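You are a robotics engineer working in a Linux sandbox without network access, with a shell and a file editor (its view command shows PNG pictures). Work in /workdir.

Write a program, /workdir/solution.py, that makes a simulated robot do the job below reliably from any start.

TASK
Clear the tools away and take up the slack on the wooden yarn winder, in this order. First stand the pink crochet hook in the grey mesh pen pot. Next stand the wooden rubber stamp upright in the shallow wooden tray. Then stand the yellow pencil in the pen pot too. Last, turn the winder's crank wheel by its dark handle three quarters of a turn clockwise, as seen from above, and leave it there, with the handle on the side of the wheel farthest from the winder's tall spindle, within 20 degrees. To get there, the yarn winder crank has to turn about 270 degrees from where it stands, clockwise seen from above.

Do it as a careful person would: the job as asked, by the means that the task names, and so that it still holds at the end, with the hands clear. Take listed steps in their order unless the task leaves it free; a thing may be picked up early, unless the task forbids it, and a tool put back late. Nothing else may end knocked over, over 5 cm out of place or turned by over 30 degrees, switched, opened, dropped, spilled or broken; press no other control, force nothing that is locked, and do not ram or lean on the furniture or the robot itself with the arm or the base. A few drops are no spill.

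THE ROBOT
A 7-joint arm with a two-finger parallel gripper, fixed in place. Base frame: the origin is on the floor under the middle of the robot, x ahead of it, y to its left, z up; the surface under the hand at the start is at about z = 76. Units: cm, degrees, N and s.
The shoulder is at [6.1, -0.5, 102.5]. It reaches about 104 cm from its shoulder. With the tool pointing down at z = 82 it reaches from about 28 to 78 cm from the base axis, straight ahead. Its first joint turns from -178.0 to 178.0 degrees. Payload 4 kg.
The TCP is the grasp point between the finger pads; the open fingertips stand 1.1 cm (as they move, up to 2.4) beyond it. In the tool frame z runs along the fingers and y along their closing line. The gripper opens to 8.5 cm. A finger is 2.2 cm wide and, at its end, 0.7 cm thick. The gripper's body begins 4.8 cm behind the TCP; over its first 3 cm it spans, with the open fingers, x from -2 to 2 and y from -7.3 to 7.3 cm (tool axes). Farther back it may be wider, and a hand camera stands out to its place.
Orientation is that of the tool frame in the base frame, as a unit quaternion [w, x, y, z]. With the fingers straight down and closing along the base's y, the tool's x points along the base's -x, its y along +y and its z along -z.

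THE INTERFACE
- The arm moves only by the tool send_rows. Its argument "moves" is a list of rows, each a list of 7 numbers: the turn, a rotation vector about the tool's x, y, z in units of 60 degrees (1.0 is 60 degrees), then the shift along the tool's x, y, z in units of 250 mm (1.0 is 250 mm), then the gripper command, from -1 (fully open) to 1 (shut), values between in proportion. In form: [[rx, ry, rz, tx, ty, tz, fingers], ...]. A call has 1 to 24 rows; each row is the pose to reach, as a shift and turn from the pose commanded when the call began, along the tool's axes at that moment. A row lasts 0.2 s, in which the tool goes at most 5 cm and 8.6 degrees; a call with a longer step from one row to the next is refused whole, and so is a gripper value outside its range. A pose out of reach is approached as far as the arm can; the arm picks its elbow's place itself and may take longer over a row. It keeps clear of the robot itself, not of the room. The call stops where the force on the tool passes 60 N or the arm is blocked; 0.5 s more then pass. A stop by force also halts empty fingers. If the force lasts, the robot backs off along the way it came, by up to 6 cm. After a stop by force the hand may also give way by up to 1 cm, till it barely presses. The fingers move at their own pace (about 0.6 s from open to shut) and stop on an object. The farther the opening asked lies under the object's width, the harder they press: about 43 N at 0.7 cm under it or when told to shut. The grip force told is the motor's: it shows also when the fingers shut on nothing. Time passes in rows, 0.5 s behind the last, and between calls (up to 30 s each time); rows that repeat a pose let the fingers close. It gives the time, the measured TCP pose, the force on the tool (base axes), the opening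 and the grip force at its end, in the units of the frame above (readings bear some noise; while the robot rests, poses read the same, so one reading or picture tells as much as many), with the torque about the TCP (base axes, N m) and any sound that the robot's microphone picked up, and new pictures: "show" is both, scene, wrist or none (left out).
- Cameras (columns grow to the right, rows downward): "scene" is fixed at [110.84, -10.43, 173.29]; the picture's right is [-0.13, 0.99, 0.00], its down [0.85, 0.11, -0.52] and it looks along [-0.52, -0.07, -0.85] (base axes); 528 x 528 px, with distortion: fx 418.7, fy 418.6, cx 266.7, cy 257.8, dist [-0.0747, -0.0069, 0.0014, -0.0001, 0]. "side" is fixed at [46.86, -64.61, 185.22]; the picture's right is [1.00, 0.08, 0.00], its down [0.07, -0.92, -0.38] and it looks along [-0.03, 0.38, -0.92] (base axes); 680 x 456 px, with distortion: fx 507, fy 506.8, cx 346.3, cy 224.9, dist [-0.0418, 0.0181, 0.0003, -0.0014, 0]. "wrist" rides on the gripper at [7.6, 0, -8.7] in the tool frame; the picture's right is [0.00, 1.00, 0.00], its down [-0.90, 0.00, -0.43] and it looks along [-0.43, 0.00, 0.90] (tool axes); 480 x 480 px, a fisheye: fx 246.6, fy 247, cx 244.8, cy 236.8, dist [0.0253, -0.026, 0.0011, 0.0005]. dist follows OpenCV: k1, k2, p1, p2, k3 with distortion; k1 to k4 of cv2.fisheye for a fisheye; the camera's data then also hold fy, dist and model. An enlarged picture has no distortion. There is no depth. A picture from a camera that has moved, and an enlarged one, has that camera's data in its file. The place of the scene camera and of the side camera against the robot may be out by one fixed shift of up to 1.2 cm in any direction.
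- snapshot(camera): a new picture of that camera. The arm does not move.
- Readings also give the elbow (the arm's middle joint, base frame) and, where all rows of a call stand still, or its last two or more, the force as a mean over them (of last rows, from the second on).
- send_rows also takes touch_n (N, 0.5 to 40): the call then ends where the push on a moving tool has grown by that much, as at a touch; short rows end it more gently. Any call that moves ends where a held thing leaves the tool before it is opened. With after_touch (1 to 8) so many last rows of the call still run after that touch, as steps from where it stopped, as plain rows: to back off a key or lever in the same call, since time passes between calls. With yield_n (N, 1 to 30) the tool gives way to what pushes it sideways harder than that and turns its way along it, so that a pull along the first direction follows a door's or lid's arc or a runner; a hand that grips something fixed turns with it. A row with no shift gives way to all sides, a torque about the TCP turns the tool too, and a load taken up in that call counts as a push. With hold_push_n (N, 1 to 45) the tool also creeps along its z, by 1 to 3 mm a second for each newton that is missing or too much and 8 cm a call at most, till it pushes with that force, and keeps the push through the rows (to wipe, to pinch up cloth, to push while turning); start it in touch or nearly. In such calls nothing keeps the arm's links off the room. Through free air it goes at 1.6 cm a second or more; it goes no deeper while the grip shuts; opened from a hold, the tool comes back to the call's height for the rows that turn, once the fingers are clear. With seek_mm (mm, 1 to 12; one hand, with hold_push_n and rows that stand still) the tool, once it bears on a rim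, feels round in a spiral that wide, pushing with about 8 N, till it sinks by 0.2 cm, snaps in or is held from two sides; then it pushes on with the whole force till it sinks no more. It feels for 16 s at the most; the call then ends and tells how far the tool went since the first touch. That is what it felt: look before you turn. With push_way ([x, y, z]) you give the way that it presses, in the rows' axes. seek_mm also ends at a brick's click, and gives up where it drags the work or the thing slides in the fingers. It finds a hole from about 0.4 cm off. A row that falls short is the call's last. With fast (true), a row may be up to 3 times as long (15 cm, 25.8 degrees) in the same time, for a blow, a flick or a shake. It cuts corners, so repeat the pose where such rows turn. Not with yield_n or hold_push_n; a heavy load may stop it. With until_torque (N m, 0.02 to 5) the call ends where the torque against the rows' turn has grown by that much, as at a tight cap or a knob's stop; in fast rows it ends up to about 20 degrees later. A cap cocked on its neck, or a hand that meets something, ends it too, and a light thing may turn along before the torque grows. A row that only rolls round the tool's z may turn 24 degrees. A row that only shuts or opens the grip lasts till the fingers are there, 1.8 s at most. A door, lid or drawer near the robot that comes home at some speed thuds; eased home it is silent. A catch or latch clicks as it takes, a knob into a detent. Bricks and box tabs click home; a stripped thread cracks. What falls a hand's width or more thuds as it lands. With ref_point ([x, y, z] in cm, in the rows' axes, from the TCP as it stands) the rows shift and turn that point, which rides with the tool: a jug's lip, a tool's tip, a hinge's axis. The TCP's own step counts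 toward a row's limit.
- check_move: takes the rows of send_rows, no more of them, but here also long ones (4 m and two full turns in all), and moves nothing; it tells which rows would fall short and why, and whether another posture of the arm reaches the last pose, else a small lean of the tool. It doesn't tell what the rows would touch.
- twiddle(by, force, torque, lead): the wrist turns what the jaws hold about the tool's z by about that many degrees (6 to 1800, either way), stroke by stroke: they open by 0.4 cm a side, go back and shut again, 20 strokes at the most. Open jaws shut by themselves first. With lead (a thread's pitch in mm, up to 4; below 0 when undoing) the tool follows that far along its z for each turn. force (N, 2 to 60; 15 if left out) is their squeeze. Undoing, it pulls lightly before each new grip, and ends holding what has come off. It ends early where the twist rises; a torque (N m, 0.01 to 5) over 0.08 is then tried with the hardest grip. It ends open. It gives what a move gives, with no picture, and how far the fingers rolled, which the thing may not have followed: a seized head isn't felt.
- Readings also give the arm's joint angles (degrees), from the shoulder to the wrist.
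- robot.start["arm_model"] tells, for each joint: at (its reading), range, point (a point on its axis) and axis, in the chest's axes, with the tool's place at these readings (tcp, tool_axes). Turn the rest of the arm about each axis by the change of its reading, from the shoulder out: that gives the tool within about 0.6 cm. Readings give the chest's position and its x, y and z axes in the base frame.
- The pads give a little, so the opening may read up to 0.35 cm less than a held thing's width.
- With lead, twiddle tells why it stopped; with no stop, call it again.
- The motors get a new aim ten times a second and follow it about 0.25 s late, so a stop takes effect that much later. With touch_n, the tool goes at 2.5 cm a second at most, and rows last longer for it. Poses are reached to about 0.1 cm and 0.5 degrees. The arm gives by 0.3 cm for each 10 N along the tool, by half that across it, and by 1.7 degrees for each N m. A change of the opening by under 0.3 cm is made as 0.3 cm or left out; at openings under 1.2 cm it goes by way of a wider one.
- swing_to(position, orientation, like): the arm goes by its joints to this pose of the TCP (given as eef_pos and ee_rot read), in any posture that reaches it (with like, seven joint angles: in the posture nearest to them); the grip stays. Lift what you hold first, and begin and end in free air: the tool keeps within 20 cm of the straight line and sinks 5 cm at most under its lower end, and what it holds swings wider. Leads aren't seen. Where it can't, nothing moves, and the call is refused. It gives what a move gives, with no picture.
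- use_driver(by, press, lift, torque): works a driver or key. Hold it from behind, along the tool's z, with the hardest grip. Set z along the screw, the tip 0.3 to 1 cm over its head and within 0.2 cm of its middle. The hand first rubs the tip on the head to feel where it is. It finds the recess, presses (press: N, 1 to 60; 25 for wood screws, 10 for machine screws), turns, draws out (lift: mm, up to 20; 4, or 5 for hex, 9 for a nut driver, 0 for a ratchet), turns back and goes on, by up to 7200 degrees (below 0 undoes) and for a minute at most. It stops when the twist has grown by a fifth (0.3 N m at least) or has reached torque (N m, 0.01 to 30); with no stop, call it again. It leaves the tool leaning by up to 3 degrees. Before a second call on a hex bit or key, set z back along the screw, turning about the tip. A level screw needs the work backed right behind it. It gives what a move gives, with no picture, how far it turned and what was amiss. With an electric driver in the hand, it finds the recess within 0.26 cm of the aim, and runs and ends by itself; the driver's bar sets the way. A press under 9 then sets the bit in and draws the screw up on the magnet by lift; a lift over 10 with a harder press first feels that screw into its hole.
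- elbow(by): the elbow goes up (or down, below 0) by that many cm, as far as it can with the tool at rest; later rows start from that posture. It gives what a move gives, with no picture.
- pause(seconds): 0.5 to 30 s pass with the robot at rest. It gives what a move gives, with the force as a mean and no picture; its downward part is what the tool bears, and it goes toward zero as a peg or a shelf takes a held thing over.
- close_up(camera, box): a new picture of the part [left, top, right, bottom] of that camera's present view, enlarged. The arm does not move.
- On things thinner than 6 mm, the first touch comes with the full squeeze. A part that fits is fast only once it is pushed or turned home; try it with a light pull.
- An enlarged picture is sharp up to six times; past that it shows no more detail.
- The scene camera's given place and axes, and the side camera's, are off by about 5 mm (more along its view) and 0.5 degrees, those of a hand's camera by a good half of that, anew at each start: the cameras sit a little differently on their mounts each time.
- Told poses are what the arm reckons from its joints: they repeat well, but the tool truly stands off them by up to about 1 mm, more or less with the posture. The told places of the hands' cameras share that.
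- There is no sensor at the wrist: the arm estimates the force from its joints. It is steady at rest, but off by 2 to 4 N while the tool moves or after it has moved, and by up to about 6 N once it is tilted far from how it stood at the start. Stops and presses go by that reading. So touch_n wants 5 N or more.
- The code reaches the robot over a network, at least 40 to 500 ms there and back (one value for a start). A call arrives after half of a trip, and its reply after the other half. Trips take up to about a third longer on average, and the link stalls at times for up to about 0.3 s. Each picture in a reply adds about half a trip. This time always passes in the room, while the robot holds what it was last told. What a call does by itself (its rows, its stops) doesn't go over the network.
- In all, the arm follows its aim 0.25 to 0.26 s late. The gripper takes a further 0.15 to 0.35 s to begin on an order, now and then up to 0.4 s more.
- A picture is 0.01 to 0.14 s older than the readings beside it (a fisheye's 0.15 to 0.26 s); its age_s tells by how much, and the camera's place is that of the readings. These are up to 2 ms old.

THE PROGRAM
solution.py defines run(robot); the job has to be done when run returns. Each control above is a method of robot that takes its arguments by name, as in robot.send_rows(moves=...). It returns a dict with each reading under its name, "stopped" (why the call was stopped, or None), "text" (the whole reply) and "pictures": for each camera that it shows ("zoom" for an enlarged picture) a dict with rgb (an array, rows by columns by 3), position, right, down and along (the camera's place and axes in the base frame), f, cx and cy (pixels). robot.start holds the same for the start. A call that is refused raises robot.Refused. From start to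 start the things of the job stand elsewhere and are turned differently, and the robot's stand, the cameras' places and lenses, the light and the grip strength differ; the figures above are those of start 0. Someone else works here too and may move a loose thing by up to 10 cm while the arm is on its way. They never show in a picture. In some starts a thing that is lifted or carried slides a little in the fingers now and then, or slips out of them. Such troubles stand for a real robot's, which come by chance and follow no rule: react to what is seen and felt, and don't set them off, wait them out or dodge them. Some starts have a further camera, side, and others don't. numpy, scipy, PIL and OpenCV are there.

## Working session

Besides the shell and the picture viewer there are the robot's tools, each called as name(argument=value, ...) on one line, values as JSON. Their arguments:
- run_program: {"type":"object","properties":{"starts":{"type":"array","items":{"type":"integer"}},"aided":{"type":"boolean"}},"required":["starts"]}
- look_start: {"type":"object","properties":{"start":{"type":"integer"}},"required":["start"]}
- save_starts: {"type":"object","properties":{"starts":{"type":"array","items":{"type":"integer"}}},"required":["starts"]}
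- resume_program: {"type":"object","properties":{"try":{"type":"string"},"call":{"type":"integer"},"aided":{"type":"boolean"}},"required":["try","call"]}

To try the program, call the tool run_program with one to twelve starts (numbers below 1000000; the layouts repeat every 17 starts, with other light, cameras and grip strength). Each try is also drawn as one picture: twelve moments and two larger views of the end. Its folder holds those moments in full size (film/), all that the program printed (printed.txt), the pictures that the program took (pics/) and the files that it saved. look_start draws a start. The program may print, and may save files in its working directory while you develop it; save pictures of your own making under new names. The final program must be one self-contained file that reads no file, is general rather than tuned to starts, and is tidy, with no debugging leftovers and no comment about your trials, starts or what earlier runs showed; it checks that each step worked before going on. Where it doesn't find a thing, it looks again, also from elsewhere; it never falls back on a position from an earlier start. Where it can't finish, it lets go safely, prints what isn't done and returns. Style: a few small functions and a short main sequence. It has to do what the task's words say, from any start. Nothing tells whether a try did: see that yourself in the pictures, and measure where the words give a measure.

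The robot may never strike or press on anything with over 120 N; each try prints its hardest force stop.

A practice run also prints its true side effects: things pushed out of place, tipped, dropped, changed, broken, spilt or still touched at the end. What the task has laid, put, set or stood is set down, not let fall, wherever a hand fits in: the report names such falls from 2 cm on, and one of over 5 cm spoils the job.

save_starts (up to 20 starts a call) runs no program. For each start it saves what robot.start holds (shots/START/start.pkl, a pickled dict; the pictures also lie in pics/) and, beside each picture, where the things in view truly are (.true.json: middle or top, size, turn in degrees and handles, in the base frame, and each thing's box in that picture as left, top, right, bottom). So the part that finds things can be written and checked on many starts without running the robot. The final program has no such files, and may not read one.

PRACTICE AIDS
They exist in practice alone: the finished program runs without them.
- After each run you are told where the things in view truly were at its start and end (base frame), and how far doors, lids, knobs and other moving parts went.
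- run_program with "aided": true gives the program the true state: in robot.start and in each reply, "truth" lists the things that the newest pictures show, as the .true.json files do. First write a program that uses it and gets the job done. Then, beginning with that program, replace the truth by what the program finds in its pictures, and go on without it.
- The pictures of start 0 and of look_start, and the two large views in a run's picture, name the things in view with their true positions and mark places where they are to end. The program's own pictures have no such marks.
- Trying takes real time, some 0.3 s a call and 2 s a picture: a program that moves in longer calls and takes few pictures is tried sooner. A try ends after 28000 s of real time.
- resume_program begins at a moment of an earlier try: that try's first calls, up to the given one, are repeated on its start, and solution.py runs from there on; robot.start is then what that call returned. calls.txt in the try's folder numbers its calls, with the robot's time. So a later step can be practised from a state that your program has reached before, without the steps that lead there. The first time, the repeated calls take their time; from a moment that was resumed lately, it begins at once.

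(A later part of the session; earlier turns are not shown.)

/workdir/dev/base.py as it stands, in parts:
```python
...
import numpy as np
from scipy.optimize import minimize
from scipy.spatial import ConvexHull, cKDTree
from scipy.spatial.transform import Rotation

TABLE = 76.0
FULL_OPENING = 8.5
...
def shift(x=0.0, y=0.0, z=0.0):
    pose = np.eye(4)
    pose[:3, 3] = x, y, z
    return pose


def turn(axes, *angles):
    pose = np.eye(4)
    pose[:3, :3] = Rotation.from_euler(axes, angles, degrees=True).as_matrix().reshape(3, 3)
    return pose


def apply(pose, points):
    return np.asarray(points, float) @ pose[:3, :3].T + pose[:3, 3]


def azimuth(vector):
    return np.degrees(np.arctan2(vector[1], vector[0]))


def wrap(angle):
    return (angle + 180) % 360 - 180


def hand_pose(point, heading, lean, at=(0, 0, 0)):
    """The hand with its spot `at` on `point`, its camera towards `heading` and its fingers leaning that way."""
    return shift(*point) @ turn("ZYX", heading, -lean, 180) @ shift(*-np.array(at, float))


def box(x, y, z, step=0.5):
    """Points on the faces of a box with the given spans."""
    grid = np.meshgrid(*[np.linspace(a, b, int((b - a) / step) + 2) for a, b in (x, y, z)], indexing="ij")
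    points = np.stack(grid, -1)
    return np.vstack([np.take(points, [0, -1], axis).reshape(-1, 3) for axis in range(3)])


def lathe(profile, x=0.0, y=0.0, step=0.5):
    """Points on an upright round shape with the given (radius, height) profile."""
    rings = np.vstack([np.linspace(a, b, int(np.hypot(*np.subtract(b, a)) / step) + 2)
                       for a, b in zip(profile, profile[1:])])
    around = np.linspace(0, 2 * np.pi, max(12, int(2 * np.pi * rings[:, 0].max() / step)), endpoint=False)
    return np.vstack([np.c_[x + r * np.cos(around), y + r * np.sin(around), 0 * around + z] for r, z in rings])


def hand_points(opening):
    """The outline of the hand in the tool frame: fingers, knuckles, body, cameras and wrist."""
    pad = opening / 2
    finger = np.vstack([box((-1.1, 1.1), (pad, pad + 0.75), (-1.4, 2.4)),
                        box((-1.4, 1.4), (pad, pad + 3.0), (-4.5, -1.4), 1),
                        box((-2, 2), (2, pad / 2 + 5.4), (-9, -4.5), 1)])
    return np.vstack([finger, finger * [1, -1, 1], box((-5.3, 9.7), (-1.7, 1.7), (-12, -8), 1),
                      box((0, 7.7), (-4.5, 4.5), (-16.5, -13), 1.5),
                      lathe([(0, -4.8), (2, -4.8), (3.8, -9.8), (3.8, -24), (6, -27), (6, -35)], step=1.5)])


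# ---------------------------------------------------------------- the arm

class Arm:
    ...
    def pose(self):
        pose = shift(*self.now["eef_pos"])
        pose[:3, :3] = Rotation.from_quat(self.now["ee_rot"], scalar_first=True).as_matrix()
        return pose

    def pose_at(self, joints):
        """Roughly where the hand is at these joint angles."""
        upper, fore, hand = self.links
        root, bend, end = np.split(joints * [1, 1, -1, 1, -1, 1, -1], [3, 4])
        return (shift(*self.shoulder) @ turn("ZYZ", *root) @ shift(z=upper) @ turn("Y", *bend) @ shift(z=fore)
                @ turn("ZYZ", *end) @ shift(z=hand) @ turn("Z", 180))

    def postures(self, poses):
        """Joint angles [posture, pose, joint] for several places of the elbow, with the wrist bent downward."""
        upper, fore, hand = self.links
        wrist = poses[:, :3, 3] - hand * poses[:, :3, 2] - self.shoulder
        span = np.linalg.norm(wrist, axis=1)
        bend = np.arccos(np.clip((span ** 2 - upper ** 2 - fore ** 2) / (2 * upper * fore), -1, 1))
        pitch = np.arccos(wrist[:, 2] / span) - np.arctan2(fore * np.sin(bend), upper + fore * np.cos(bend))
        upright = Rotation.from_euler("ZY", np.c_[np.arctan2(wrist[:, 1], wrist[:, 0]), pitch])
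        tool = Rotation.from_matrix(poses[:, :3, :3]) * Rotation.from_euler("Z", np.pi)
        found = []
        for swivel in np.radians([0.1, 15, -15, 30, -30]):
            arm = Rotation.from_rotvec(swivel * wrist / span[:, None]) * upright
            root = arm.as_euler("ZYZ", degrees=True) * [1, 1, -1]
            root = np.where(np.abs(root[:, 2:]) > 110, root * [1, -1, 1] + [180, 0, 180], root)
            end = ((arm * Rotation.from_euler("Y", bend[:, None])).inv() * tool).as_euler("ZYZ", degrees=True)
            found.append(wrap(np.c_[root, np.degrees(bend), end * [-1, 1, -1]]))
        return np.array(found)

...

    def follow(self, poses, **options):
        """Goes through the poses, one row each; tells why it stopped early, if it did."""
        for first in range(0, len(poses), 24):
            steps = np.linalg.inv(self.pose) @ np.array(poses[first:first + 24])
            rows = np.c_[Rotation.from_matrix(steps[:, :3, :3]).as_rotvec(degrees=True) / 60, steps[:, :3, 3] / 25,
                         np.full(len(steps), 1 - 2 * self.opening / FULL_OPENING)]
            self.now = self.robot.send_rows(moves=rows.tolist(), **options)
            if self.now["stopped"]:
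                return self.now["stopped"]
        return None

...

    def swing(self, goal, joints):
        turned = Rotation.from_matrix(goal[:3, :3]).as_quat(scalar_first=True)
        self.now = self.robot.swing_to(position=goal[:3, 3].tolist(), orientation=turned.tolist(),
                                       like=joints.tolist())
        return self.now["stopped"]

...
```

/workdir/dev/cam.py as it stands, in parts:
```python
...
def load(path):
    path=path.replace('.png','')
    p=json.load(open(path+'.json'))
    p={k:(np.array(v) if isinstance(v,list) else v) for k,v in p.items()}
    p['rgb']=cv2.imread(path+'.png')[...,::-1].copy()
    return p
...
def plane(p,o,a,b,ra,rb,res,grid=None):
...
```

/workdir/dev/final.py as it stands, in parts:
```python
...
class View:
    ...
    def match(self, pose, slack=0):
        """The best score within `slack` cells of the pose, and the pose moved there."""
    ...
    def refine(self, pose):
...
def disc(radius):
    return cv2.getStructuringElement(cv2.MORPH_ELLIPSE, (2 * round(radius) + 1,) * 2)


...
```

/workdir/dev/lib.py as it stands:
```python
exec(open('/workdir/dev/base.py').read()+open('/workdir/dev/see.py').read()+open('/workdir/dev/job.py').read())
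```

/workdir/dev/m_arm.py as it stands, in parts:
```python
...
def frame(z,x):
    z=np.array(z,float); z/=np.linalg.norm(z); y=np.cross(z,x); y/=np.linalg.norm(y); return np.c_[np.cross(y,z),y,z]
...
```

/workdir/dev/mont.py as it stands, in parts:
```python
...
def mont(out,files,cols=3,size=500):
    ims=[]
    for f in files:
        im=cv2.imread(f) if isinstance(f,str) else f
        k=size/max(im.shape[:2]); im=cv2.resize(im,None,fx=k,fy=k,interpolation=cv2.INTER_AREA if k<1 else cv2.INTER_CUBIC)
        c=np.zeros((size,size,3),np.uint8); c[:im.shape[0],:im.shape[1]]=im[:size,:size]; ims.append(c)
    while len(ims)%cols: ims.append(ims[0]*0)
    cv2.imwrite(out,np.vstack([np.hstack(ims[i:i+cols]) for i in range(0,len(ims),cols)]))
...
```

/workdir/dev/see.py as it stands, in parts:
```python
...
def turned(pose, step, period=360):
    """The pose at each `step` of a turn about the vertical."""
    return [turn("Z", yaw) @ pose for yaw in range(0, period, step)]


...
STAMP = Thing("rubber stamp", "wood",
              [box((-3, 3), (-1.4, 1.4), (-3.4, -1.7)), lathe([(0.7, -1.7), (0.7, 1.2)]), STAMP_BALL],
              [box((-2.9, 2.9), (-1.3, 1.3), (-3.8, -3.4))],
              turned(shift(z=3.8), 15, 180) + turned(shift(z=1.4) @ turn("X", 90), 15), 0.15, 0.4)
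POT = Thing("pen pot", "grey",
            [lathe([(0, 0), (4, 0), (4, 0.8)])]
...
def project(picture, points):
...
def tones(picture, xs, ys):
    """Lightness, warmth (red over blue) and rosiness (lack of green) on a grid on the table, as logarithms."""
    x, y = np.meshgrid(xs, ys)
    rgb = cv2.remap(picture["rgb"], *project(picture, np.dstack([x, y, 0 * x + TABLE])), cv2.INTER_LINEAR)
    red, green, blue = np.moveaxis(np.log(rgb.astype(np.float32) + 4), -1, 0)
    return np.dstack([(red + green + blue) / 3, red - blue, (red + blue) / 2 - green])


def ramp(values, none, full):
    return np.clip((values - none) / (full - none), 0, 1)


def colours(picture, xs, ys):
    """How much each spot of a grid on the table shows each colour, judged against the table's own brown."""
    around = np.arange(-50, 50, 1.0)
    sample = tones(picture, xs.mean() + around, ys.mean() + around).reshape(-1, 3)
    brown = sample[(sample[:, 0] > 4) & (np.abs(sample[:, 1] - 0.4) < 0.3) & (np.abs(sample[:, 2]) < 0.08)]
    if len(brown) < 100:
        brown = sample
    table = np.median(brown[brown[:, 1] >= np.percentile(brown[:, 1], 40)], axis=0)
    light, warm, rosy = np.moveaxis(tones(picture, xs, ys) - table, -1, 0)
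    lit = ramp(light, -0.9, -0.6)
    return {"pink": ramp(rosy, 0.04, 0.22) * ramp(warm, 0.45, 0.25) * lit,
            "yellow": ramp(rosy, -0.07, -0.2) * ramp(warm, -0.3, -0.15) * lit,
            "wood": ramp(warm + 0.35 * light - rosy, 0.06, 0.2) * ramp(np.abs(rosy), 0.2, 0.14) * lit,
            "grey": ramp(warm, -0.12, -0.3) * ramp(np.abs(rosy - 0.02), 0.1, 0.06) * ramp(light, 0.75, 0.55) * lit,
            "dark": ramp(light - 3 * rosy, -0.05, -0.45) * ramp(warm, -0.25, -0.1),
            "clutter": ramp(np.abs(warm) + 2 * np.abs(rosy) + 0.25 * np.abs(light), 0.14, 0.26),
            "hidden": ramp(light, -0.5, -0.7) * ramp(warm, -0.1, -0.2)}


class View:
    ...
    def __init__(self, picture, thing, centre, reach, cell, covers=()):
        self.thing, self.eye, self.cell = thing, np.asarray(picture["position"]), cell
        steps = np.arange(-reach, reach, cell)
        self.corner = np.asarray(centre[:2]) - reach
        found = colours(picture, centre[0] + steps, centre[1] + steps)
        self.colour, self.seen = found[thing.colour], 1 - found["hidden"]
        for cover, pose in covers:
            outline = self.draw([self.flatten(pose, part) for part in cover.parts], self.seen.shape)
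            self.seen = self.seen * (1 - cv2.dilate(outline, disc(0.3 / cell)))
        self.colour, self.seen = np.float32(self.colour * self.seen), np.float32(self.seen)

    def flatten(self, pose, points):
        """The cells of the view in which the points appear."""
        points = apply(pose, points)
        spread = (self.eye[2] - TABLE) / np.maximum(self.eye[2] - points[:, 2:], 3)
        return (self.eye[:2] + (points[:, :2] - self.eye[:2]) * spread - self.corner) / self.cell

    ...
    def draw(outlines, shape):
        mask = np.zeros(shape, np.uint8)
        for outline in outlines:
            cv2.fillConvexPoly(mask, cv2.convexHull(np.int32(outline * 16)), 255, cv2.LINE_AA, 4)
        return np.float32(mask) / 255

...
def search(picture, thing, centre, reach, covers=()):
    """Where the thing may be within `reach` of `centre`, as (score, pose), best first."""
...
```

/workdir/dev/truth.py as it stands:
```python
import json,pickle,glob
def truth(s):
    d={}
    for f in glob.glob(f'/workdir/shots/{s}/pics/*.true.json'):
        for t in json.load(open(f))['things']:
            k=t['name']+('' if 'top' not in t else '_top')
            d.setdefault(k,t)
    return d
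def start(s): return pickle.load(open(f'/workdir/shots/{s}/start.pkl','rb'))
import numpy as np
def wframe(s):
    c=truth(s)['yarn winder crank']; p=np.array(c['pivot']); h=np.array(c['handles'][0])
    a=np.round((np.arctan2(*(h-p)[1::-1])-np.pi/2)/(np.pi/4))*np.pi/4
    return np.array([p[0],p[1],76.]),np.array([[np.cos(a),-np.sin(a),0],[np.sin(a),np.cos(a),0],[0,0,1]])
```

View /workdir/dev/a.png

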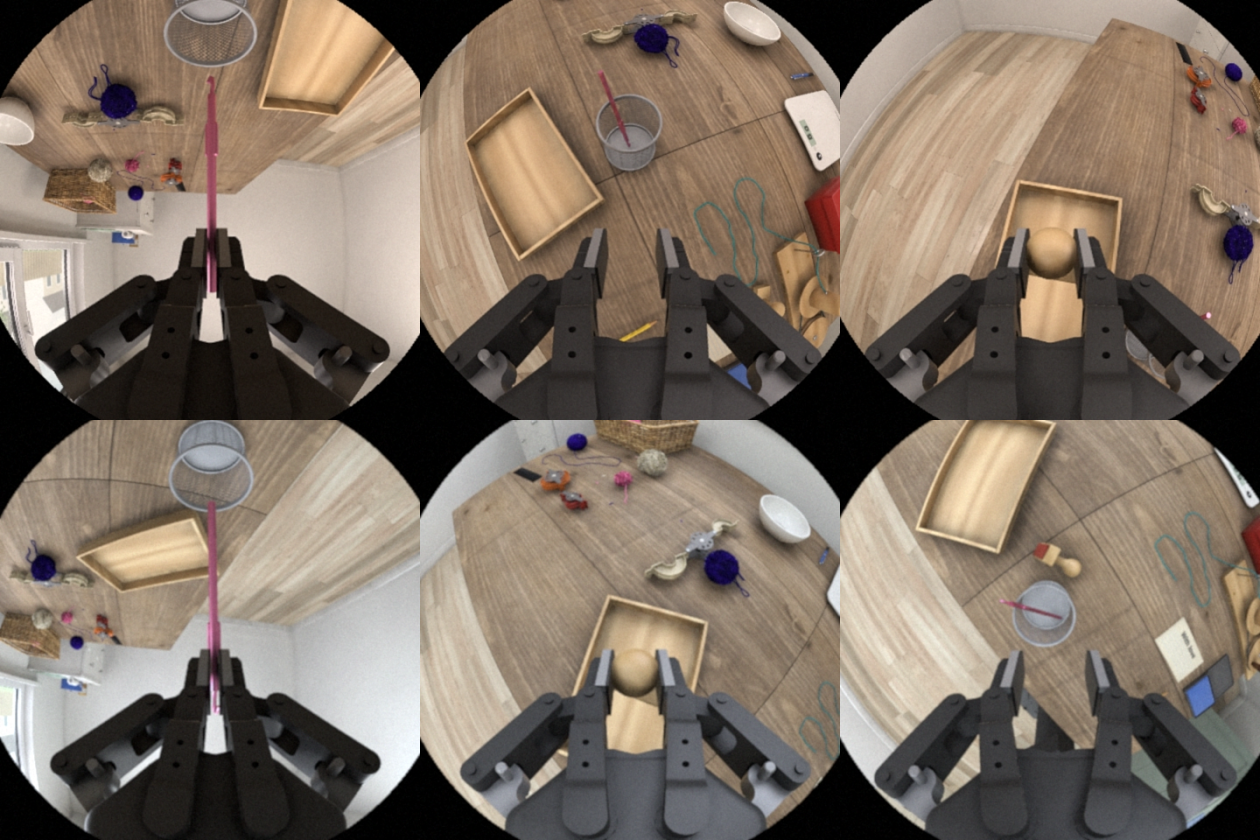

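```bash
cd /workdir; python3 - <<'EOF'
import sys; sys.path.insert(0,'dev')
from truth import *; from cam import *; from mont import mont
for s in range(17):
    o,R=wframe(s); T=truth(s)
    f=lambda k,c='centre': (R.T@(np.array(T[k][c])-o)).round().astype(int)[:2]
    print(s,'hook',f('crochet hook'),'pencil',f('pencil'),'pot',f('pot_top','top'),'tray',f('wooden tray_top','top'),'stamp',f('rubber stamp'),T['rubber stamp']['tilt'])
ims=[]
for s in (9,14):
    o,R=wframe(s); p=load(f'shots/{s}/pics/000_side')
    ims.append(plane(p,o,R[:,0],-R[:,1],(-25,85),(-65,45),.17,10))
mont('dev/a.png',ims,2,640)
EOF
grep -v "inhand\|search" runs/008_start2/log.txt | awk '$1>=79 && $1<=85' | cut -c1-110;  grep -v "inhand\|search" runs/008_start4/log.txt | awk '$1>=76 && $1<=82' | cut -c1-110
```

```text
0 hook [22 43] pencil [30 25] pot [46 17] tray [56 38] stamp [ 2 -8] 0
1 hook [23 43] pencil [ 5 32] pot [49 20] tray [61 40] stamp [28 23] 0
2 hook [ 0 30] pencil [21 36] pot [50 20] tray [55 38] stamp [17 10] 0
3 hook [ 0 35] pencil [16 37] pot [29 30] tray [57 25] stamp [32 -1] 0
4 hook [21 45] pencil [ 7 35] pot [38 37] tray [64 33] stamp [ 9 -8] 0
5 hook [26 39] pencil [13 42] pot [30 21] tray [60 36] stamp [20 13] 3
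6 hook [ 3 29] pencil [14 33] pot [24 43] tray [58 28] stamp [ 7 -9] 0
7 hook [ 1 33] pencil [17 40] pot [32 33] tray [53 35] stamp [20  9] 3
8 hook [-1 37] pencil [17 42] pot [25 43] tray [55 33] stamp [19  9] 8
9 hook [15 43] pencil [-1 40] pot [41 22] tray [70 32] stamp [26 22] 0
10 hook [21 39] pencil [ 2 37] pot [28 24] tray [50 30] stamp [16 10] 0
11 hook [ 8 33] pencil [ 4 37] pot [34 46] tray [70 36] stamp [19 12] 3
12 hook [24 37] pencil [13 42] pot [36 30] tray [65 39] stamp [  6 -10] 0
13 hook [17 34] pencil [25 29] pot [46 26] tray [71 33] stamp [19  9] 8
14 hook [24 39] pencil [ 7 41] pot [41 21] tray [70 39] stamp [14  7] 90
15 hook [16 46] pencil [ 2 36] pot [30 35] tray [56 37] stamp [28 18] 0
16 hook [24 37] pencil [ 0 36] pot [46 21] tray [70 36] stamp [16 11] 0
79 send_ 244.3 [51.21, -46.79, 82.79] F [1.4, -1.5, 3.1] w 2.76 26.2 q [-22, 54, 8, 84, 58, 45, -116]  
80 send_ 245.6 [51.25, -46.79, 84.82] F [1.7, -1.9, 1.5] w 2.76 25.5 q [-23, 52, 8, 83, 56, 46, -114]  
81 send_ 247.3 [51.31, -46.87, 97.75] F [1.4, -0.9, 1.4] w 2.76 25.7 q [-26, 41, 3, 77, 50, 58, -99]  
82 swing 252.3 [62.92, -39.55, 91.84] F [1.5, -0.8, 0.4] w 2.76 25.3 q [-25, 49, 3, 60, 20, 59, -46]  
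83 swing 255.7 [77.0, -29.8, 91.28] F [-0.4, 0.1, -1.5] w 2.72 25.6 q [-26, 58, 0, 41, -8, 62, 7]  
84 swing 259.0 [88.32, -20.35, 97.29] F [-1.7, -0.2, -4.2] w 0.0 21.3 q [-24, 64, 1, 28, -36, 61, 57] the held
85 send_ 260.6 [88.31, -20.35, 97.29] F [-1.6, -0.1, -3.9] w 4.0 0.2 q [-24, 64, 1, 28, -36, 61, 57]  
76 send_ 229.2 [80.71, 23.31, 82.87] F [1.0, 0.1, 1.0] w 2.84 34.2 q [1, 68, -2, 47, -49, 56, 94]  
77 send_ 230.7 [80.68, 23.35, 84.86] F [0.9, 2.4, 0.7] w 2.84 34.2 q [2, 67, -2, 47, -48, 58, 92]  
78 send_ 232.7 [80.74, 23.24, 97.75] F [1.9, 1.0, 0.6] w 2.84 34.1 q [2, 59, 0, 39, -44, 68, 79]  
79 swing 236.7 [74.89, 36.39, 100.43] F [0.5, -0.1, 0.2] w 2.84 34.2 q [15, 53, -10, 42, -18, 61, 49]  
80 swing 239.2 [67.37, 49.6, 98.96] F [0.2, 0.1, 1.0] w 2.84 33.4 q [29, 52, -18, 46, 6, 54, 20]  
81 swing 241.8 [57.05, 63.55, 101.18] F [0.7, 0.5, 1.3] w 0.0 26.7 q [42, 51, -27, 50, 32, 46, -10] the held t
82 send_ 243.7 [57.15, 63.47, 101.18] F [0.6, 0.6, 1.0] w 4.0 0.1 q [42, 51, -27, 50, 32, 46, -10]  
```

View /workdir/dev/a.png

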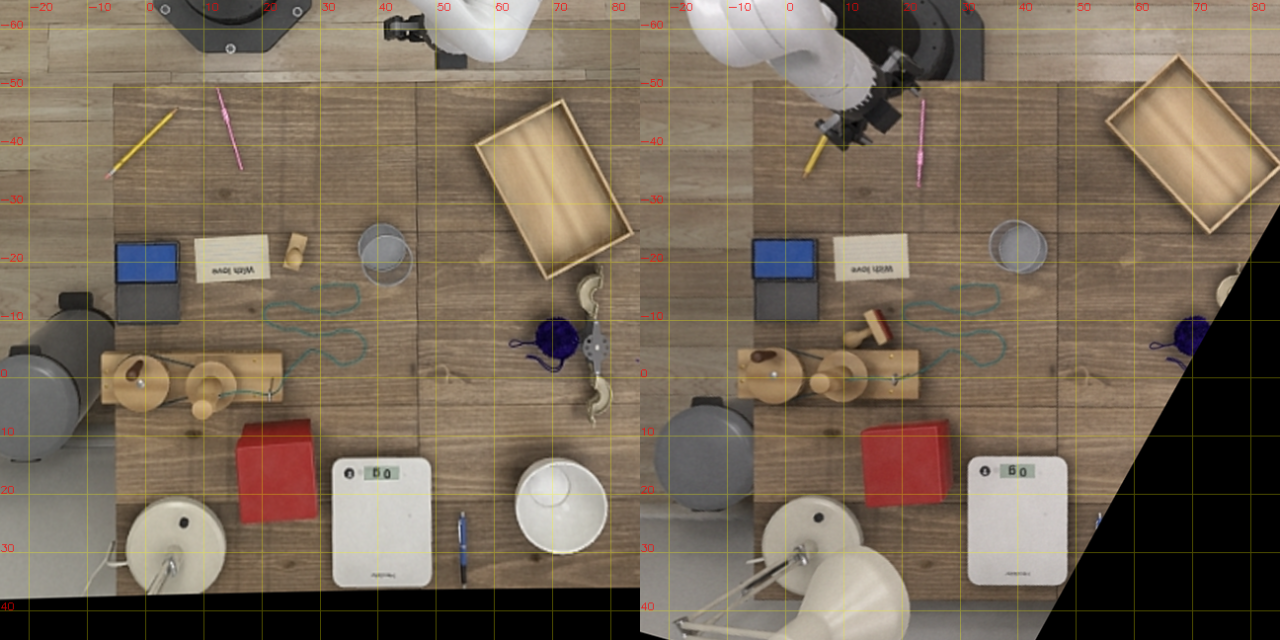

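```bash
cd /workdir; cat > dev/runpics.py <<'EOF'
import glob,json,re,numpy as np
from cam import load
def pics(run):
    """[(call, picture, truth dict)] of an aided run"""
    d=glob.glob(f'/workdir/runs/{run}')[0]
    P=sorted(f for f in glob.glob(d+'/pics/*.png') if not f.split('/')[-1].startswith('000'))
    T=sorted(glob.glob(d+'/truth_*.json'))
    out=[]
    for p,t in zip(P,T):
        tr={x['name']+('_top' if 'top' in x else ''):x for x in json.load(open(t))}
        out.append((int(t[-8:-5]),p,tr))
    return out
EOF
python3 - <<'EOF'
import sys; sys.path.insert(0,'dev')
from runpics import *; from cam import *; from mont import mont
ims=[]
for run in ('007_start9','008_start0','008_start9','008_start2'):
    k=0
    for n,f,T in pics(run):
        s=T.get('rubber stamp'); t=T.get('wooden tray_top')
        if s and t and np.hypot(*(np.array(s['centre'])-t['top'])[:2])<12 and s['centre'][2]<81:
            p=load(f); d=np.hypot(*(p['position']-s['centre'])[:2])
            if ('wrist' in f and d<(20 if 'start2' not in run else 45)) or 'wrist' not in f:
                k+=1
                if k>(1 if 'start2' not in run else 5): continue
                print(run,n,f[-13:],round(d),s['tilt'])
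                ims.append(plane(p,[*s['centre'][:2],78],[1,0,0],[0,-1,0],(-14,14),(-14,14),.09))
mont('dev/a.png',ims,4,310)
EOF
```

```text
007_start9 51 068_wrist.png 7 0
008_start0 53 072_wrist.png 7 0
008_start9 53 071_wrist.png 6 0
008_start2 87 113_wrist.png 1 90
008_start2 91 118_wrist.png 1 90
008_start2 92 /119_side.png 54 90
008_start2 93 120_scene.png 64 90
008_start2 95 122_wrist.png 21 90
```

View /workdir/dev/a.png

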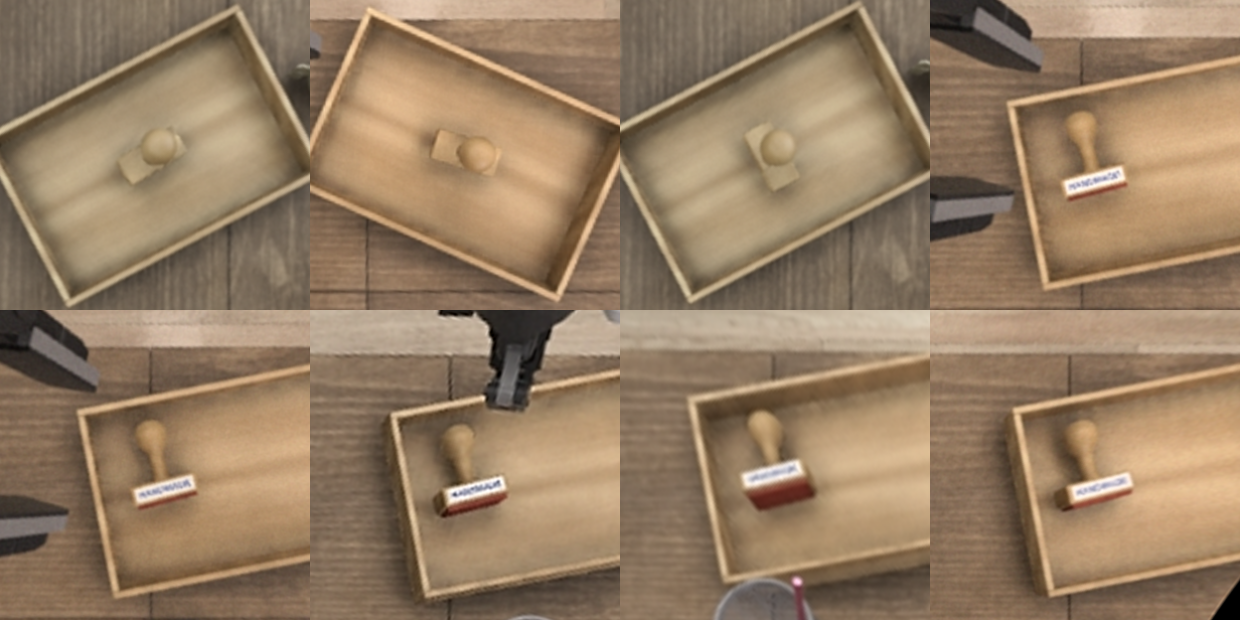

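```bash
cd /workdir; python3 - <<'EOF'
import sys,re; sys.path.insert(0,'dev')
from lib import *; from truth import *
class R: pass
r=R(); r.start=start(2); a=Arm(r)
for run in ('008_start2','008_start4'):
  q=None
  for l in open(f'runs/{run}/log.txt'):
    m=re.match(r'(\d+) swing .* q (\[.*?\])',l)
    if m: q=np.array(eval(m[2])); n=m[1]
    elif 'inhand rubber' in l and q is not None:
        P=a.pose_at(q); print(run,n,'lean %.0f roll %.0f'%(np.degrees(np.arcsin(P[2,0])),np.degrees(np.arcsin(P[2,1]))),l.strip()[20:]); q=None
    elif re.match(r'\d+ ',l): q=None
EOF
```

```text
008_start2 45 lean 23 roll 7 [ 0.18  0.08 -0.03] 24 [84.3, 93.5]
008_start2 46 lean 21 roll -5 [0.16 0.14 0.02] 24 [84.3, 92.6]
008_start2 47 lean 45 roll 0 [ 0.2   0.12 -0.02] 3 [91.2, 99.1]
008_start2 49 lean 20 roll 0 [ 0.14  0.08 -0.03] 26 [100.1, 108.9]
008_start2 51 lean 45 roll 0 [ 0.18  0.15 -0.01] 4 [91.2, 99.2]
008_start2 53 lean 21 roll -1 [ 0.12  0.16 -0.  ] 25 [100.1, 109.0]
008_start2 55 lean 45 roll 0 [ 0.16  0.15 -0.  ] 4 [91.2, 99.2]
008_start2 57 lean 20 roll 0 [ 0.08  0.15 -0.01] 25 [99.9, 108.9]
008_start2 59 lean 25 roll 9 [ 0.13  0.1  -0.05] 23 [92.8, 102.2]
008_start2 60 lean 46 roll 0 [0.1  0.16 0.02] 4 [90.9, 99.0]
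008_start2 82 lean 22 roll 7 [0.24 0.07 0.18] 25 [84.2, 93.5]
008_start2 83 lean 20 roll -6 [0.28 0.1  0.11] 25 [84.0, 92.6]
008_start2 84 lean 43 roll -0 [-14.69  -4.46   8.48] 96 [75.8, 80.4]
008_start4 41 lean 35 roll -1 [0.14 0.07 0.01] 11 [93.6, 102.1]
008_start4 42 lean 30 roll 3 [0.11 0.12 0.02] 16 [92.2, 101.2]
008_start4 43 lean 38 roll 5 [ 0.13  0.05 -0.03] 10 [94.7, 103.4]
008_start4 44 lean 45 roll 0 [0.04 0.05 0.04] 3 [91.2, 99.1]
008_start4 46 lean 20 roll 1 [0.09 0.11 0.04] 25 [99.8, 108.9]
008_start4 48 lean 46 roll 0 [ 0.04  0.09 -0.05] 3 [91.2, 99.1]
008_start4 50 lean 20 roll 0 [0.14 0.11 0.07] 25 [99.9, 109.1]
008_start4 52 lean 44 roll 0 [0.03 0.09 0.01] 3 [91.2, 99.1]
008_start4 54 lean 20 roll -1 [0.1  0.14 0.01] 25 [99.8, 108.9]
008_start4 56 lean 28 roll -7 [0.05 0.26 0.1 ] 16 [93.7, 102.2]
008_start4 57 lean 45 roll -0 [0.05 0.25 0.03] 6 [90.7, 98.9]
008_start4 79 lean 35 roll -1 [0.06 0.07 0.01] 10 [93.1, 101.7]
008_start4 80 lean 30 roll 2 [0.07 0.03 0.06] 15 [91.4, 100.4]
008_start4 81 lean 38 roll 5 [-21.9  -13.2    5.54] 93 [76.0, 82.7]
```

```bash
cd /workdir; cp -r dev dev_v1; python3 - <<'EOF'
s=open('dev/base.py').read()
s=s.replace('''from scipy.optimize import minimize
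from scipy.spatial import ConvexHull, cKDTree
from scipy.spatial.transform import Rotation
''','''from scipy.interpolate import interp1d
from scipy.ndimage import maximum_filter
from scipy.optimize import minimize
from scipy.spatial import ConvexHull, cKDTree
from scipy.spatial.transform import Rotation, Slerp
''')
s=s.replace('''def hand_pose(point, heading, lean, at=(0, 0, 0)):
    """The hand with its spot `at` on `point`, its camera towards `heading` and its fingers leaning that way."""
    return shift(*point) @ turn("ZYX", heading, -lean, 180) @ shift(*-np.array(at, float))
''','''def ramp(values, none, full):
    return np.clip((values - none) / (full - none), 0, 1)


def hand_pose(point, heading, lean, roll=0, at=(0, 0, 0)):
    """The hand with its spot `at` on `point`, its camera towards `heading` and its fingers leaning that way."""
    return shift(*point) @ turn("ZYX", heading, -lean, 180 + roll) @ shift(*-np.array(at, float))


def bearings(pose, at, twist):
    """A hand pose as azimuth, radius and height of its spot `at`, then twist (as near `twist` as it can be), lean, roll."""
    point = apply(pose, at)
    heading, pitch, roll = Rotation.from_matrix(pose[:3, :3]).as_euler("ZYX", degrees=True)
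    return np.array([azimuth(point), np.hypot(*point[:2]), point[2],
                     twist + wrap(heading - azimuth(point) - twist), -pitch, wrap(roll - 180)])
''')
a=s.index('def hand_points'); b=s.index('# ---------------------------------------------------------------- the arm')
s=s[:a]+'''def gripper_parts(opening):
    """The convex parts of the gripper in the tool frame: pads, links, knuckles and palm."""
    pad = opening / 2
    finger = [box((-1.1, 1.1), (pad, pad + 0.75), (-1.4, 2.4)), box((-1.4, 1.4), (pad, pad + 3.0), (-4.5, -1.4), 1),
              box((-2, 2), (2, pad / 2 + 5.4), (-9, -4.5), 1)]
    return finger + [part * [1, -1, 1] for part in finger] + [lathe([(0, -4.8), (2, -4.8), (3.8, -9.8)], step=1.5)]


def hand_points(opening):
    """The outline of the gripper, its cameras and the wrist in the tool frame."""
    return np.vstack(gripper_parts(opening) + [box((-5.3, 9.7), (-1.7, 1.7), (-12, -8), 1),
                                               box((0, 7.7), (-4.5, 4.5), (-16.5, -13), 1.5),
                                               lathe([(3.8, -9.8), (3.8, -24), (6, -27), (6, -35)], step=1.5)])


'''+s[b:]
a=s.index('    def pose_at'); b=s.index('    def postures')
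s=s[:a]+s[b:]
a=s.index('    def follow'); b=s.index('    def swing')
s=s[:a]+'''    def move(self, *poses, pace=3.5, **options):
        """Goes through the poses at `pace` cm a row; tells why it stopped early, if it did."""
        poses = np.array([self.pose, *poses])
        points, turns = poses[:, :3, 3], Rotation.from_matrix(poses[:, :3, :3])
        effort = np.maximum(np.linalg.norm(np.diff(points, axis=0), axis=1) / pace,
                            np.degrees((turns[:-1].inv() * turns[1:]).magnitude()) / 7)
        times = np.append(0, np.cumsum(effort + 1e-6))
        ticks = np.linspace(0, times[-1], int(times[-1]) + 2)[1:]
        for some in np.array_split(ticks, np.ceil(len(ticks) / 24)):
            back = np.linalg.inv(self.pose)
            twists = (Rotation.from_matrix(back[:3, :3]) * Slerp(times, turns)(some)).as_rotvec(degrees=True)
            rows = np.c_[twists / 60, apply(back, interp1d(times, points, axis=0)(some)) / 25,
                         np.full(len(some), 1 - 2 * self.opening / FULL_OPENING)]
            self.now = self.robot.send_rows(moves=rows.tolist(), **options)
            if self.now["stopped"]:
                return self.now["stopped"]
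        return None

'''+s[b:]
open('dev/base.py','w').write(s)
s=open('dev/see.py').read()
s=s.replace('''def ramp(values, none, full):
    return np.clip((values - none) / (full - none), 0, 1)


''','')
open('dev/see.py','w').write(s)
EOF
python3 - <<'EOF'
import sys; sys.path.insert(0,'dev')
from lib import *; from cam import load; from mont import mont
ims=[]
for f,w in (('runs/008_start4/pics/063_wrist',2.8),('runs/008_start2/pics/028_wrist',.6),('runs/008_start4/pics/120_wrist',4),('runs/008_start4/pics/004_wrist',8.5)):
    p=load(f)
    cam=np.eye(4); cam[:3,:3]=np.array([p['right'],p['down'],p['along']]).T; cam[:3,3]=p['position']
    ct=np.eye(4); ct[:3,:3]=np.array([[0,1,0],[-.9,0,-.43],[-.43,0,.9]]).T; ct[:3,3]=7.6,0,-8.7
    P=cam@np.linalg.inv(ct); im=p['rgb'][...,::-1].copy()
    for part in gripper_parts(w):
        cv2.polylines(im,[cv2.convexHull(np.int32(project(p,apply(P,part)).T.copy()))],True,(0,255,0))
    ims.append(im[200:])
cv2.imwrite('dev/a.png',np.vstack([np.hstack(ims[:2]),np.hstack(ims[2:])]))
EOF
```

```text
(no output)
```

View /workdir/dev/a.png

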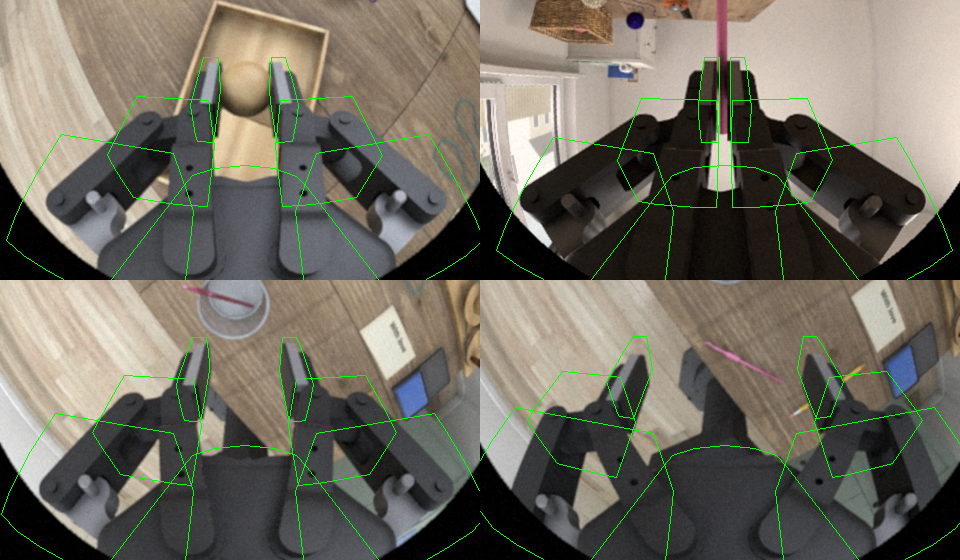

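```bash
cd /workdir; python3 - <<'EOF'
s=open('dev/base.py').read()
s=s.replace('''    finger = [box((-1.1, 1.1), (pad, pad + 0.75), (-1.4, 2.4)), box((-1.4, 1.4), (pad, pad + 3.0), (-4.5, -1.4), 1),
              box((-2, 2), (2, pad / 2 + 5.4), (-9, -4.5), 1)]''','''    finger = [box((-1.1, 1.1), (pad, pad + 0.75), (-1.4, 2.4)), box((-0.9, 0.9), (pad, pad + 1.5), (-1.4, 1), 1),
              box((-1.4, 1.4), (pad, pad + 3), (-4.5, -1.4), 1), box((-2, 2), (2, pad / 2 + 5.4), (-9, -4.5), 1)]''')
open('dev/base.py','w').write(s)
s=open('dev/see.py').read()
s=s.replace('''              turned(shift(z=3.8), 15, 180) + turned(shift(z=1.4) @ turn("X", 90), 15), 0.15, 0.4)''','''              turned(shift(z=3.8), 15, 180) + turned(shift(z=1.4) @ turn("X", 90), 15)
              + turned(shift(z=2.25) @ turn("Y", 111), 15), 0.15, 0.4)''')
s=s.replace('''def colours(picture, xs, ys):''','''def edges(image):
    """The direction of an image's edges as two layers, with the angle doubled; of length near 1 at distinct edges."""
    dy, dx = np.gradient(np.atleast_3d(cv2.GaussianBlur(image, (0, 0), 0.8)), axis=(0, 1))
    strength = (dx ** 2 + dy ** 2).sum(axis=2) + 0.015 ** 2
    return [(dx ** 2 - dy ** 2).sum(axis=2) / strength, (2 * dx * dy).sum(axis=2) / strength]


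def colours(picture, xs, ys):''')
s=s.replace('''        self.colour, self.seen = np.float32(self.colour * self.seen), np.float32(self.seen)
''','''        self.colour, self.seen = np.float32(self.colour * self.seen), np.float32(self.seen)
        self.edges = edges(tones(picture, centre[0] + steps, centre[1] + steps))
''')
open('dev/see.py','w').write(s)
EOF
cat > dev/t_edge.py <<'EOF'
import sys,time; sys.path.insert(0,'dev')
from lib import *; import lib; from runpics import pics; from cam import load
from multiprocessing import Pool
cv2.setNumThreads(1)
class EV(View):
    def __init__(s,*a,**k):
        super().__init__(*a,**k); s.colour=s.colour*0+1
    def match(self,pose,slack=0):
        parts=self.thing.parts+self.thing.other
        parts=sorted(parts,key=lambda p:-np.linalg.norm(apply(pose,p).mean(0)-self.eye))
        outlines=[self.flatten(pose,p) for p in parts]; border=5
        low=np.floor(np.vstack(outlines).min(axis=0)).astype(int)-border
        size=np.ceil(np.vstack(outlines).max(axis=0)).astype(int)+border-low
        if size.max()>2*len(self.seen): return 0.,pose
        im=np.zeros(size[::-1],np.float32)
        for i,o in enumerate(outlines):
            m=self.draw([o-low],size[::-1]); im+=m*((i+1)*.02+.02-im)
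        t=edges(im); tot=np.hypot(*t).sum()
        L=[cv2.warpAffine(x,np.c_[np.eye(2),slack-low],tuple((size+2*slack).tolist()),flags=cv2.INTER_NEAREST) for x in self.edges]
        score=sum(cv2.matchTemplate(a,b/tot,cv2.TM_CCORR) for a,b in zip(L,t))
        r,c=np.unravel_index(score.argmax(),score.shape)
        return float(score.max()),shift((c-slack)*self.cell,(r-slack)*self.cell)@pose
def one(a):
    run,n,f,T=a; p=load(f); s=T['rubber stamp']; out=f'{run} {n} tilt {s["tilt"]} z {s["centre"][2]}'
    for V in (EV,View):
        lib.View=V; t=time.time()
        F=search(p,STAMP,s['centre'],12)
        if not F: out+=' none'; continue
        sc,P=F[0]; e=P[:2,3]-s['centre'][:2]
        other=max([m[0] for m in F if np.hypot(*(m[1][:2,3]-P[:2,3]))>1.5 or abs(m[1][2,2]-P[2,2])>.2]+[0])
        out+=f' | {sc:.2f} {other:.2f} err {np.hypot(*e):.1f} tilt {np.degrees(np.arccos(P[2,2])):.0f} {time.time()-t:.1f}s'
    lib.View=EV
    if 'wooden tray_top' in T and np.hypot(*(p['position']-T['wooden tray_top']['top'])[:2])<25:
        F=[m for m in search(p,STAMP,T['wooden tray_top']['top'],14) if np.hypot(*(m[1][:2,3]-s['centre'][:2]))>4]; out+=f' trayfalse {F[0][0] if F else 0:.2f}'
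    return out
J=[]
for run in sys.argv[1:]:
    k=0
    for n,f,T in pics(run):
        s=T.get('rubber stamp')
        if s and 'wrist' in f and s['centre'][2]<81 and np.hypot(*(load(f)['position']-s['centre'])[:2])<16:
            k+=1
            if k<9: J.append((run,n,f,T))
with Pool(2) as P:
    for l in P.imap(one,J): print(l,flush=True)
EOF
OMP_NUM_THREADS=1 python3 dev/t_edge.py 007_start9 008_start0 008_start2 008_start4
```

```text
007_start9 3 tilt 0 z 79.8 | 0.69 0.56 err 0.3 tilt 0 1.9s | 0.76 0.00 err 0.3 tilt 0 2.5s
007_start9 18 tilt 0 z 79.8 | 0.37 0.34 err 11.7 tilt 0 2.5s none
007_start9 26 tilt 0 z 79.8 | 0.66 0.54 err 0.3 tilt 0 1.8s | 0.74 0.00 err 0.4 tilt 0 2.6s
007_start9 32 tilt 0 z 79.8 | 0.73 0.38 err 0.3 tilt 0 1.7s | 0.84 0.00 err 0.3 tilt 0 2.4s
007_start9 35 tilt 0 z 79.8 | 0.73 0.54 err 0.2 tilt 0 1.7s | 0.82 0.00 err 0.1 tilt 0 2.6s
007_start9 51 tilt 0 z 80.2 | 0.51 0.39 err 0.3 tilt 0 1.6s | 0.46 0.00 err 0.3 tilt 0 2.8s trayfalse 0.36
008_start0 32 tilt 0 z 79.8 | 0.73 0.50 err 0.3 tilt 0 1.9s | 0.81 0.00 err 0.1 tilt 0 2.8s
008_start0 34 tilt 0 z 79.8 | 0.77 0.56 err 0.2 tilt 0 1.7s | 0.82 0.00 err 0.2 tilt 0 2.7s
008_start0 38 tilt 0 z 79.8 | 0.76 0.55 err 0.2 tilt nan 1.8s | 0.80 0.00 err 0.1 tilt 0 3.0s
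008_start0 53 tilt 0 z 80.2 | 0.51 0.42 err 0.2 tilt 0 1.7s | 0.40 0.00 err 0.2 tilt 0 2.7s trayfalse 0.42
008_start2 33 tilt 0 z 79.8 | 0.62 0.56 err 13.0 tilt 111 1.8s | 0.71 0.69 err 0.4 tilt 0 2.9s
008_start2 35 tilt 0 z 79.8 | 0.77 0.60 err 0.2 tilt 0 1.8s | 0.80 0.00 err 0.3 tilt 0 2.8s
008_start2 39 tilt 0 z 79.8 | 0.79 0.44 err 0.2 tilt 0 1.7s | 0.87 0.00 err 0.2 tilt 0 2.8s
008_start2 70 tilt 0 z 79.8 | 0.56 0.55 err 9.9 tilt 111 1.8s | 0.70 0.53 err 0.6 tilt 0 3.0s
008_start2 72 tilt 0 z 79.8 | 0.77 0.56 err 0.4 tilt 0 1.7s | 0.78 0.00 err 0.4 tilt 0 2.7s
008_start2 76 tilt 0 z 79.8 | 0.78 0.44 err 0.2 tilt 0 1.7s | 0.86 0.00 err 0.3 tilt 0 2.7s
008_start2 87 tilt 90 z 77.8 | 0.63 0.54 err 0.3 tilt 90 1.7s | 0.54 0.48 err 1.2 tilt 0 2.8s trayfalse 0.54
008_start2 91 tilt 90 z 77.8 | 0.58 0.48 err 0.3 tilt 90 1.7s | 0.50 0.47 err 1.4 tilt 0 2.7s trayfalse 0.47
008_start4 29 tilt 0 z 79.8 | 0.67 0.55 err 0.2 tilt 0 1.7s | 0.68 0.57 err 12.0 tilt 0 2.9s
008_start4 31 tilt 0 z 79.8 | 0.72 0.59 err 0.2 tilt nan 1.7s | 0.68 0.57 err 14.7 tilt 0 2.8s
008_start4 35 tilt 0 z 79.8 | 0.78 0.51 err 0.2 tilt 0 1.7s | 0.67 0.57 err 0.2 tilt 0 2.7s
008_start4 67 tilt 0 z 79.8 | 0.70 0.55 err 0.2 tilt 0 1.8s | 0.64 0.58 err 12.4 tilt 0 2.9s
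008_start4 69 tilt 0 z 79.8 | 0.70 0.57 err 0.1 tilt 0 1.8s | 0.70 0.58 err 15.1 tilt 0 2.8s
008_start4 73 tilt 0 z 79.8 | 0.75 0.42 err 0.2 tilt 0 1.9s | 0.72 0.00 err 0.2 tilt 0 2.9s
008_start4 84 tilt 110 z 78.3 | 0.60 0.47 err 12.4 tilt 111 1.9s | 0.39 0.37 err 0.4 tilt 0 2.7s trayfalse 0.46
008_start4 88 tilt 110 z 78.3 | 0.46 0.45 err 15.6 tilt 0 1.8s | 0.42 0.36 err 0.3 tilt 111 2.0s trayfalse 0.45/workdir/dev/t_edge.py:31: RuntimeWarning: invalid value encountered in arccos
  out+=f' | {sc:.2f} {other:.2f} err {np.hypot(*e):.1f} tilt {np.degrees(np.arccos(P[2,2])):.0f} {time.time()-t:.1f}s'
/workdir/dev/t_edge.py:31: RuntimeWarning: invalid value encountered in arccos
  out+=f' | {sc:.2f} {other:.2f} err {np.hypot(*e):.1f} tilt {np.degrees(np.arccos(P[2,2])):.0f} {time.time()-t:.1f}s'
```

```bash
cd /workdir; cat > dev/t_edge.py <<'EOF'
import sys,time; sys.path.insert(0,'dev')
from lib import *; import lib; from runpics import pics; from cam import load
from multiprocessing import Pool
cv2.setNumThreads(1)
MODE=[0]
class EV(View):
    def __init__(s,picture,thing,centre,reach,cell,covers=()):
        super().__init__(picture,thing,centre,reach,cell,covers); s.colour=s.colour*0+1
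        if MODE[0]&2: s.edges=[e-cv2.GaussianBlur(e,(0,0),5) for e in s.edges]
    def match(self,pose,slack=0):
        parts=self.thing.parts+self.thing.other
        order=sorted(range(4),key=lambda i:-np.linalg.norm(apply(pose,parts[i]).mean(0)-self.eye))
        outlines=[self.flatten(pose,p) for p in parts]; border=5
        low=np.floor(np.vstack(outlines).min(axis=0)).astype(int)-border
        size=np.ceil(np.vstack(outlines).max(axis=0)).astype(int)+border-low
        if size.max()>2*len(self.seen): return 0.,pose
        im=np.zeros(size[::-1],np.float32); M=[self.draw([o-low],size[::-1]) for o in outlines]
        for i in order: im+=M[i]*([.04,.08,.08,.04][i]-im) if MODE[0]&4 else M[i]*((i+1)*.02+.02-im)
        t=edges(im); ball=cv2.dilate(M[2],disc(3))
        L=[cv2.warpAffine(x,np.c_[np.eye(2),slack-low],tuple((size+2*slack).tolist()),flags=cv2.INTER_NEAREST) for x in self.edges]
        S=[sum(cv2.matchTemplate(a,b*w/(np.hypot(*t)*w).sum(),cv2.TM_CCORR) for a,b in zip(L,t)) for w in (ball,1-ball)]
        score=np.minimum(*S) if MODE[0]&1 else np.sqrt(np.maximum(S[0],0)*np.maximum(S[1],0))
        r,c=np.unravel_index(score.argmax(),score.shape)
        return float(score.max()),shift((c-slack)*self.cell,(r-slack)*self.cell)@pose
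def one(a):
    run,n,f,T=a; p=load(f); s=T['rubber stamp']; out=f'{run} {n:3d} tilt {s["tilt"]:3d} d {np.hypot(*(p["position"]-s["centre"])[:2]):2.0f}'
    lib.View=EV
    for mode in (0,1,4,6):
        MODE[0]=mode
        V=EV(p,STAMP,s['centre'],24,.15); R=[V.match(shift(*s['centre'][:2],76.3)@r,70) for r in STAMP.rests]
        good=lambda P: np.hypot(*(P[:2,3]-s['centre'][:2]))<1.2 and abs(np.degrees(np.arccos(np.clip(P[2,2],-1,1)))-s['tilt'])<10
        R+=[V.match(shift(*s['centre'][:2],76.3)@r,4) for r in STAMP.rests]
        g=max([m for m in R if good(m[1])],key=lambda m:m[0]); b=max([m for m in R if np.hypot(*(m[1][:2,3]-s['centre'][:2]))>3],key=lambda m:m[0])
        out+=f' | {V.refine(g[1])[0]:.2f} {V.refine(b[1])[0]:.2f}'
    return out
J=[]
for run in sys.argv[1:]:
    k=0
    for n,f,T in pics(run):
        s=T.get('rubber stamp')
        if s and 'wrist' in f and s['centre'][2]<81 and s['centre'][2]!=79.8 and np.hypot(*(load(f)['position']-s['centre'])[:2])<33:
            k+=1
            if k<6: J.append((run,n,f,T))
with Pool(2) as P:
    for l in P.imap(one,J): print(l,flush=True)
EOF
OMP_NUM_THREADS=1 python3 dev/t_edge.py 007_start9 008_start0 008_start2 008_start4 008_start9
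```

```text
007_start9  51 tilt   0 d  7 | 0.50 0.38 | 0.41 0.36 | 0.50 0.22 | 0.30 0.19
007_start9  53 tilt   0 d 31 | 0.64 0.45 | 0.51 0.43 | 0.66 0.38 | 0.47 0.28
007_start9  68 tilt   0 d 31 | 0.64 0.44 | 0.53 0.43 | 0.66 0.41 | 0.47 0.23
007_start9  85 tilt   0 d 31 | 0.63 0.44 | 0.52 0.42 | 0.65 0.40 | 0.46 0.23
007_start9 109 tilt   0 d 31 | 0.64 0.44 | 0.53 0.43 | 0.66 0.44 | 0.48 0.20
008_start0  53 tilt   0 d  7 | 0.50 0.40 | 0.45 0.40 | 0.50 0.40 | 0.34 0.20
008_start0  55 tilt   0 d 25 | 0.60 0.29 | 0.51 0.21 | 0.63 0.37 | 0.44 0.20
008_start0  57 tilt   0 d 29 | 0.63 0.40 | 0.56 0.39 | 0.65 0.33 | 0.42 0.22
008_start0  61 tilt   0 d 32 | 0.26 0.46 | 0.14 0.43 | 0.29 0.35 | 0.21 0.15
008_start0  70 tilt   0 d 25 | 0.61 0.35 | 0.50 0.37 | 0.63 0.40 | 0.43 0.20
008_start2  87 tilt  90 d  1 | 0.71 0.50 | 0.69 0.50 | 0.70 0.52 | 0.40 0.22
008_start2  91 tilt  90 d  1 | 0.70 0.46 | 0.67 0.41 | 0.69 0.48 | 0.40 0.28
008_start2  95 tilt  90 d 21 | 0.63 0.52 | 0.62 0.44 | 0.64 0.48 | 0.34 0.25
008_start2  99 tilt  90 d 19 | 0.57 0.49 | 0.55 0.48 | 0.56 0.49 | 0.29 0.20
008_start2 118 tilt  90 d  1 | 0.71 0.50 | 0.70 0.49 | 0.70 0.49 | 0.40 0.22
008_start4  84 tilt 110 d 16 | 0.39 0.45 | 0.31 0.35 | 0.38 0.44 | 0.19 0.19
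008_start4  88 tilt 110 d 12 | 0.31 0.31 | 0.20 0.33 | 0.35 0.45 | 0.22 0.23
008_start4  92 tilt 110 d  2 | 0.71 0.40 | 0.60 0.40 | 0.75 0.20 | 0.50 0.28
008_start4  95 tilt 110 d  2 | 0.69 0.43 | 0.57 0.30 | 0.72 0.43 | 0.46 0.22
008_start4 100 tilt 110 d 16 | 0.33 0.23 | 0.29 0.23 | 0.39 0.22 | 0.23 0.08
008_start9  53 tilt   0 d  6 | 0.52 0.41 | 0.48 0.34 | 0.52 0.31 | 0.30 0.15
008_start9  55 tilt   0 d 31 | 0.64 0.21 | 0.56 0.36 | 0.69 0.41 | 0.43 0.19
008_start9  71 tilt   0 d 31 | 0.64 0.23 | 0.56 0.15 | 0.69 0.42 | 0.45 0.17
008_start9  81 tilt   0 d 13 | 0.50 0.37 | 0.47 0.29 | 0.53 0.27 | 0.36 0.16
008_start9  86 tilt   0 d 24 | 0.54 0.36 | 0.47 0.35 | 0.57 0.24 | 0.38 0.18
```

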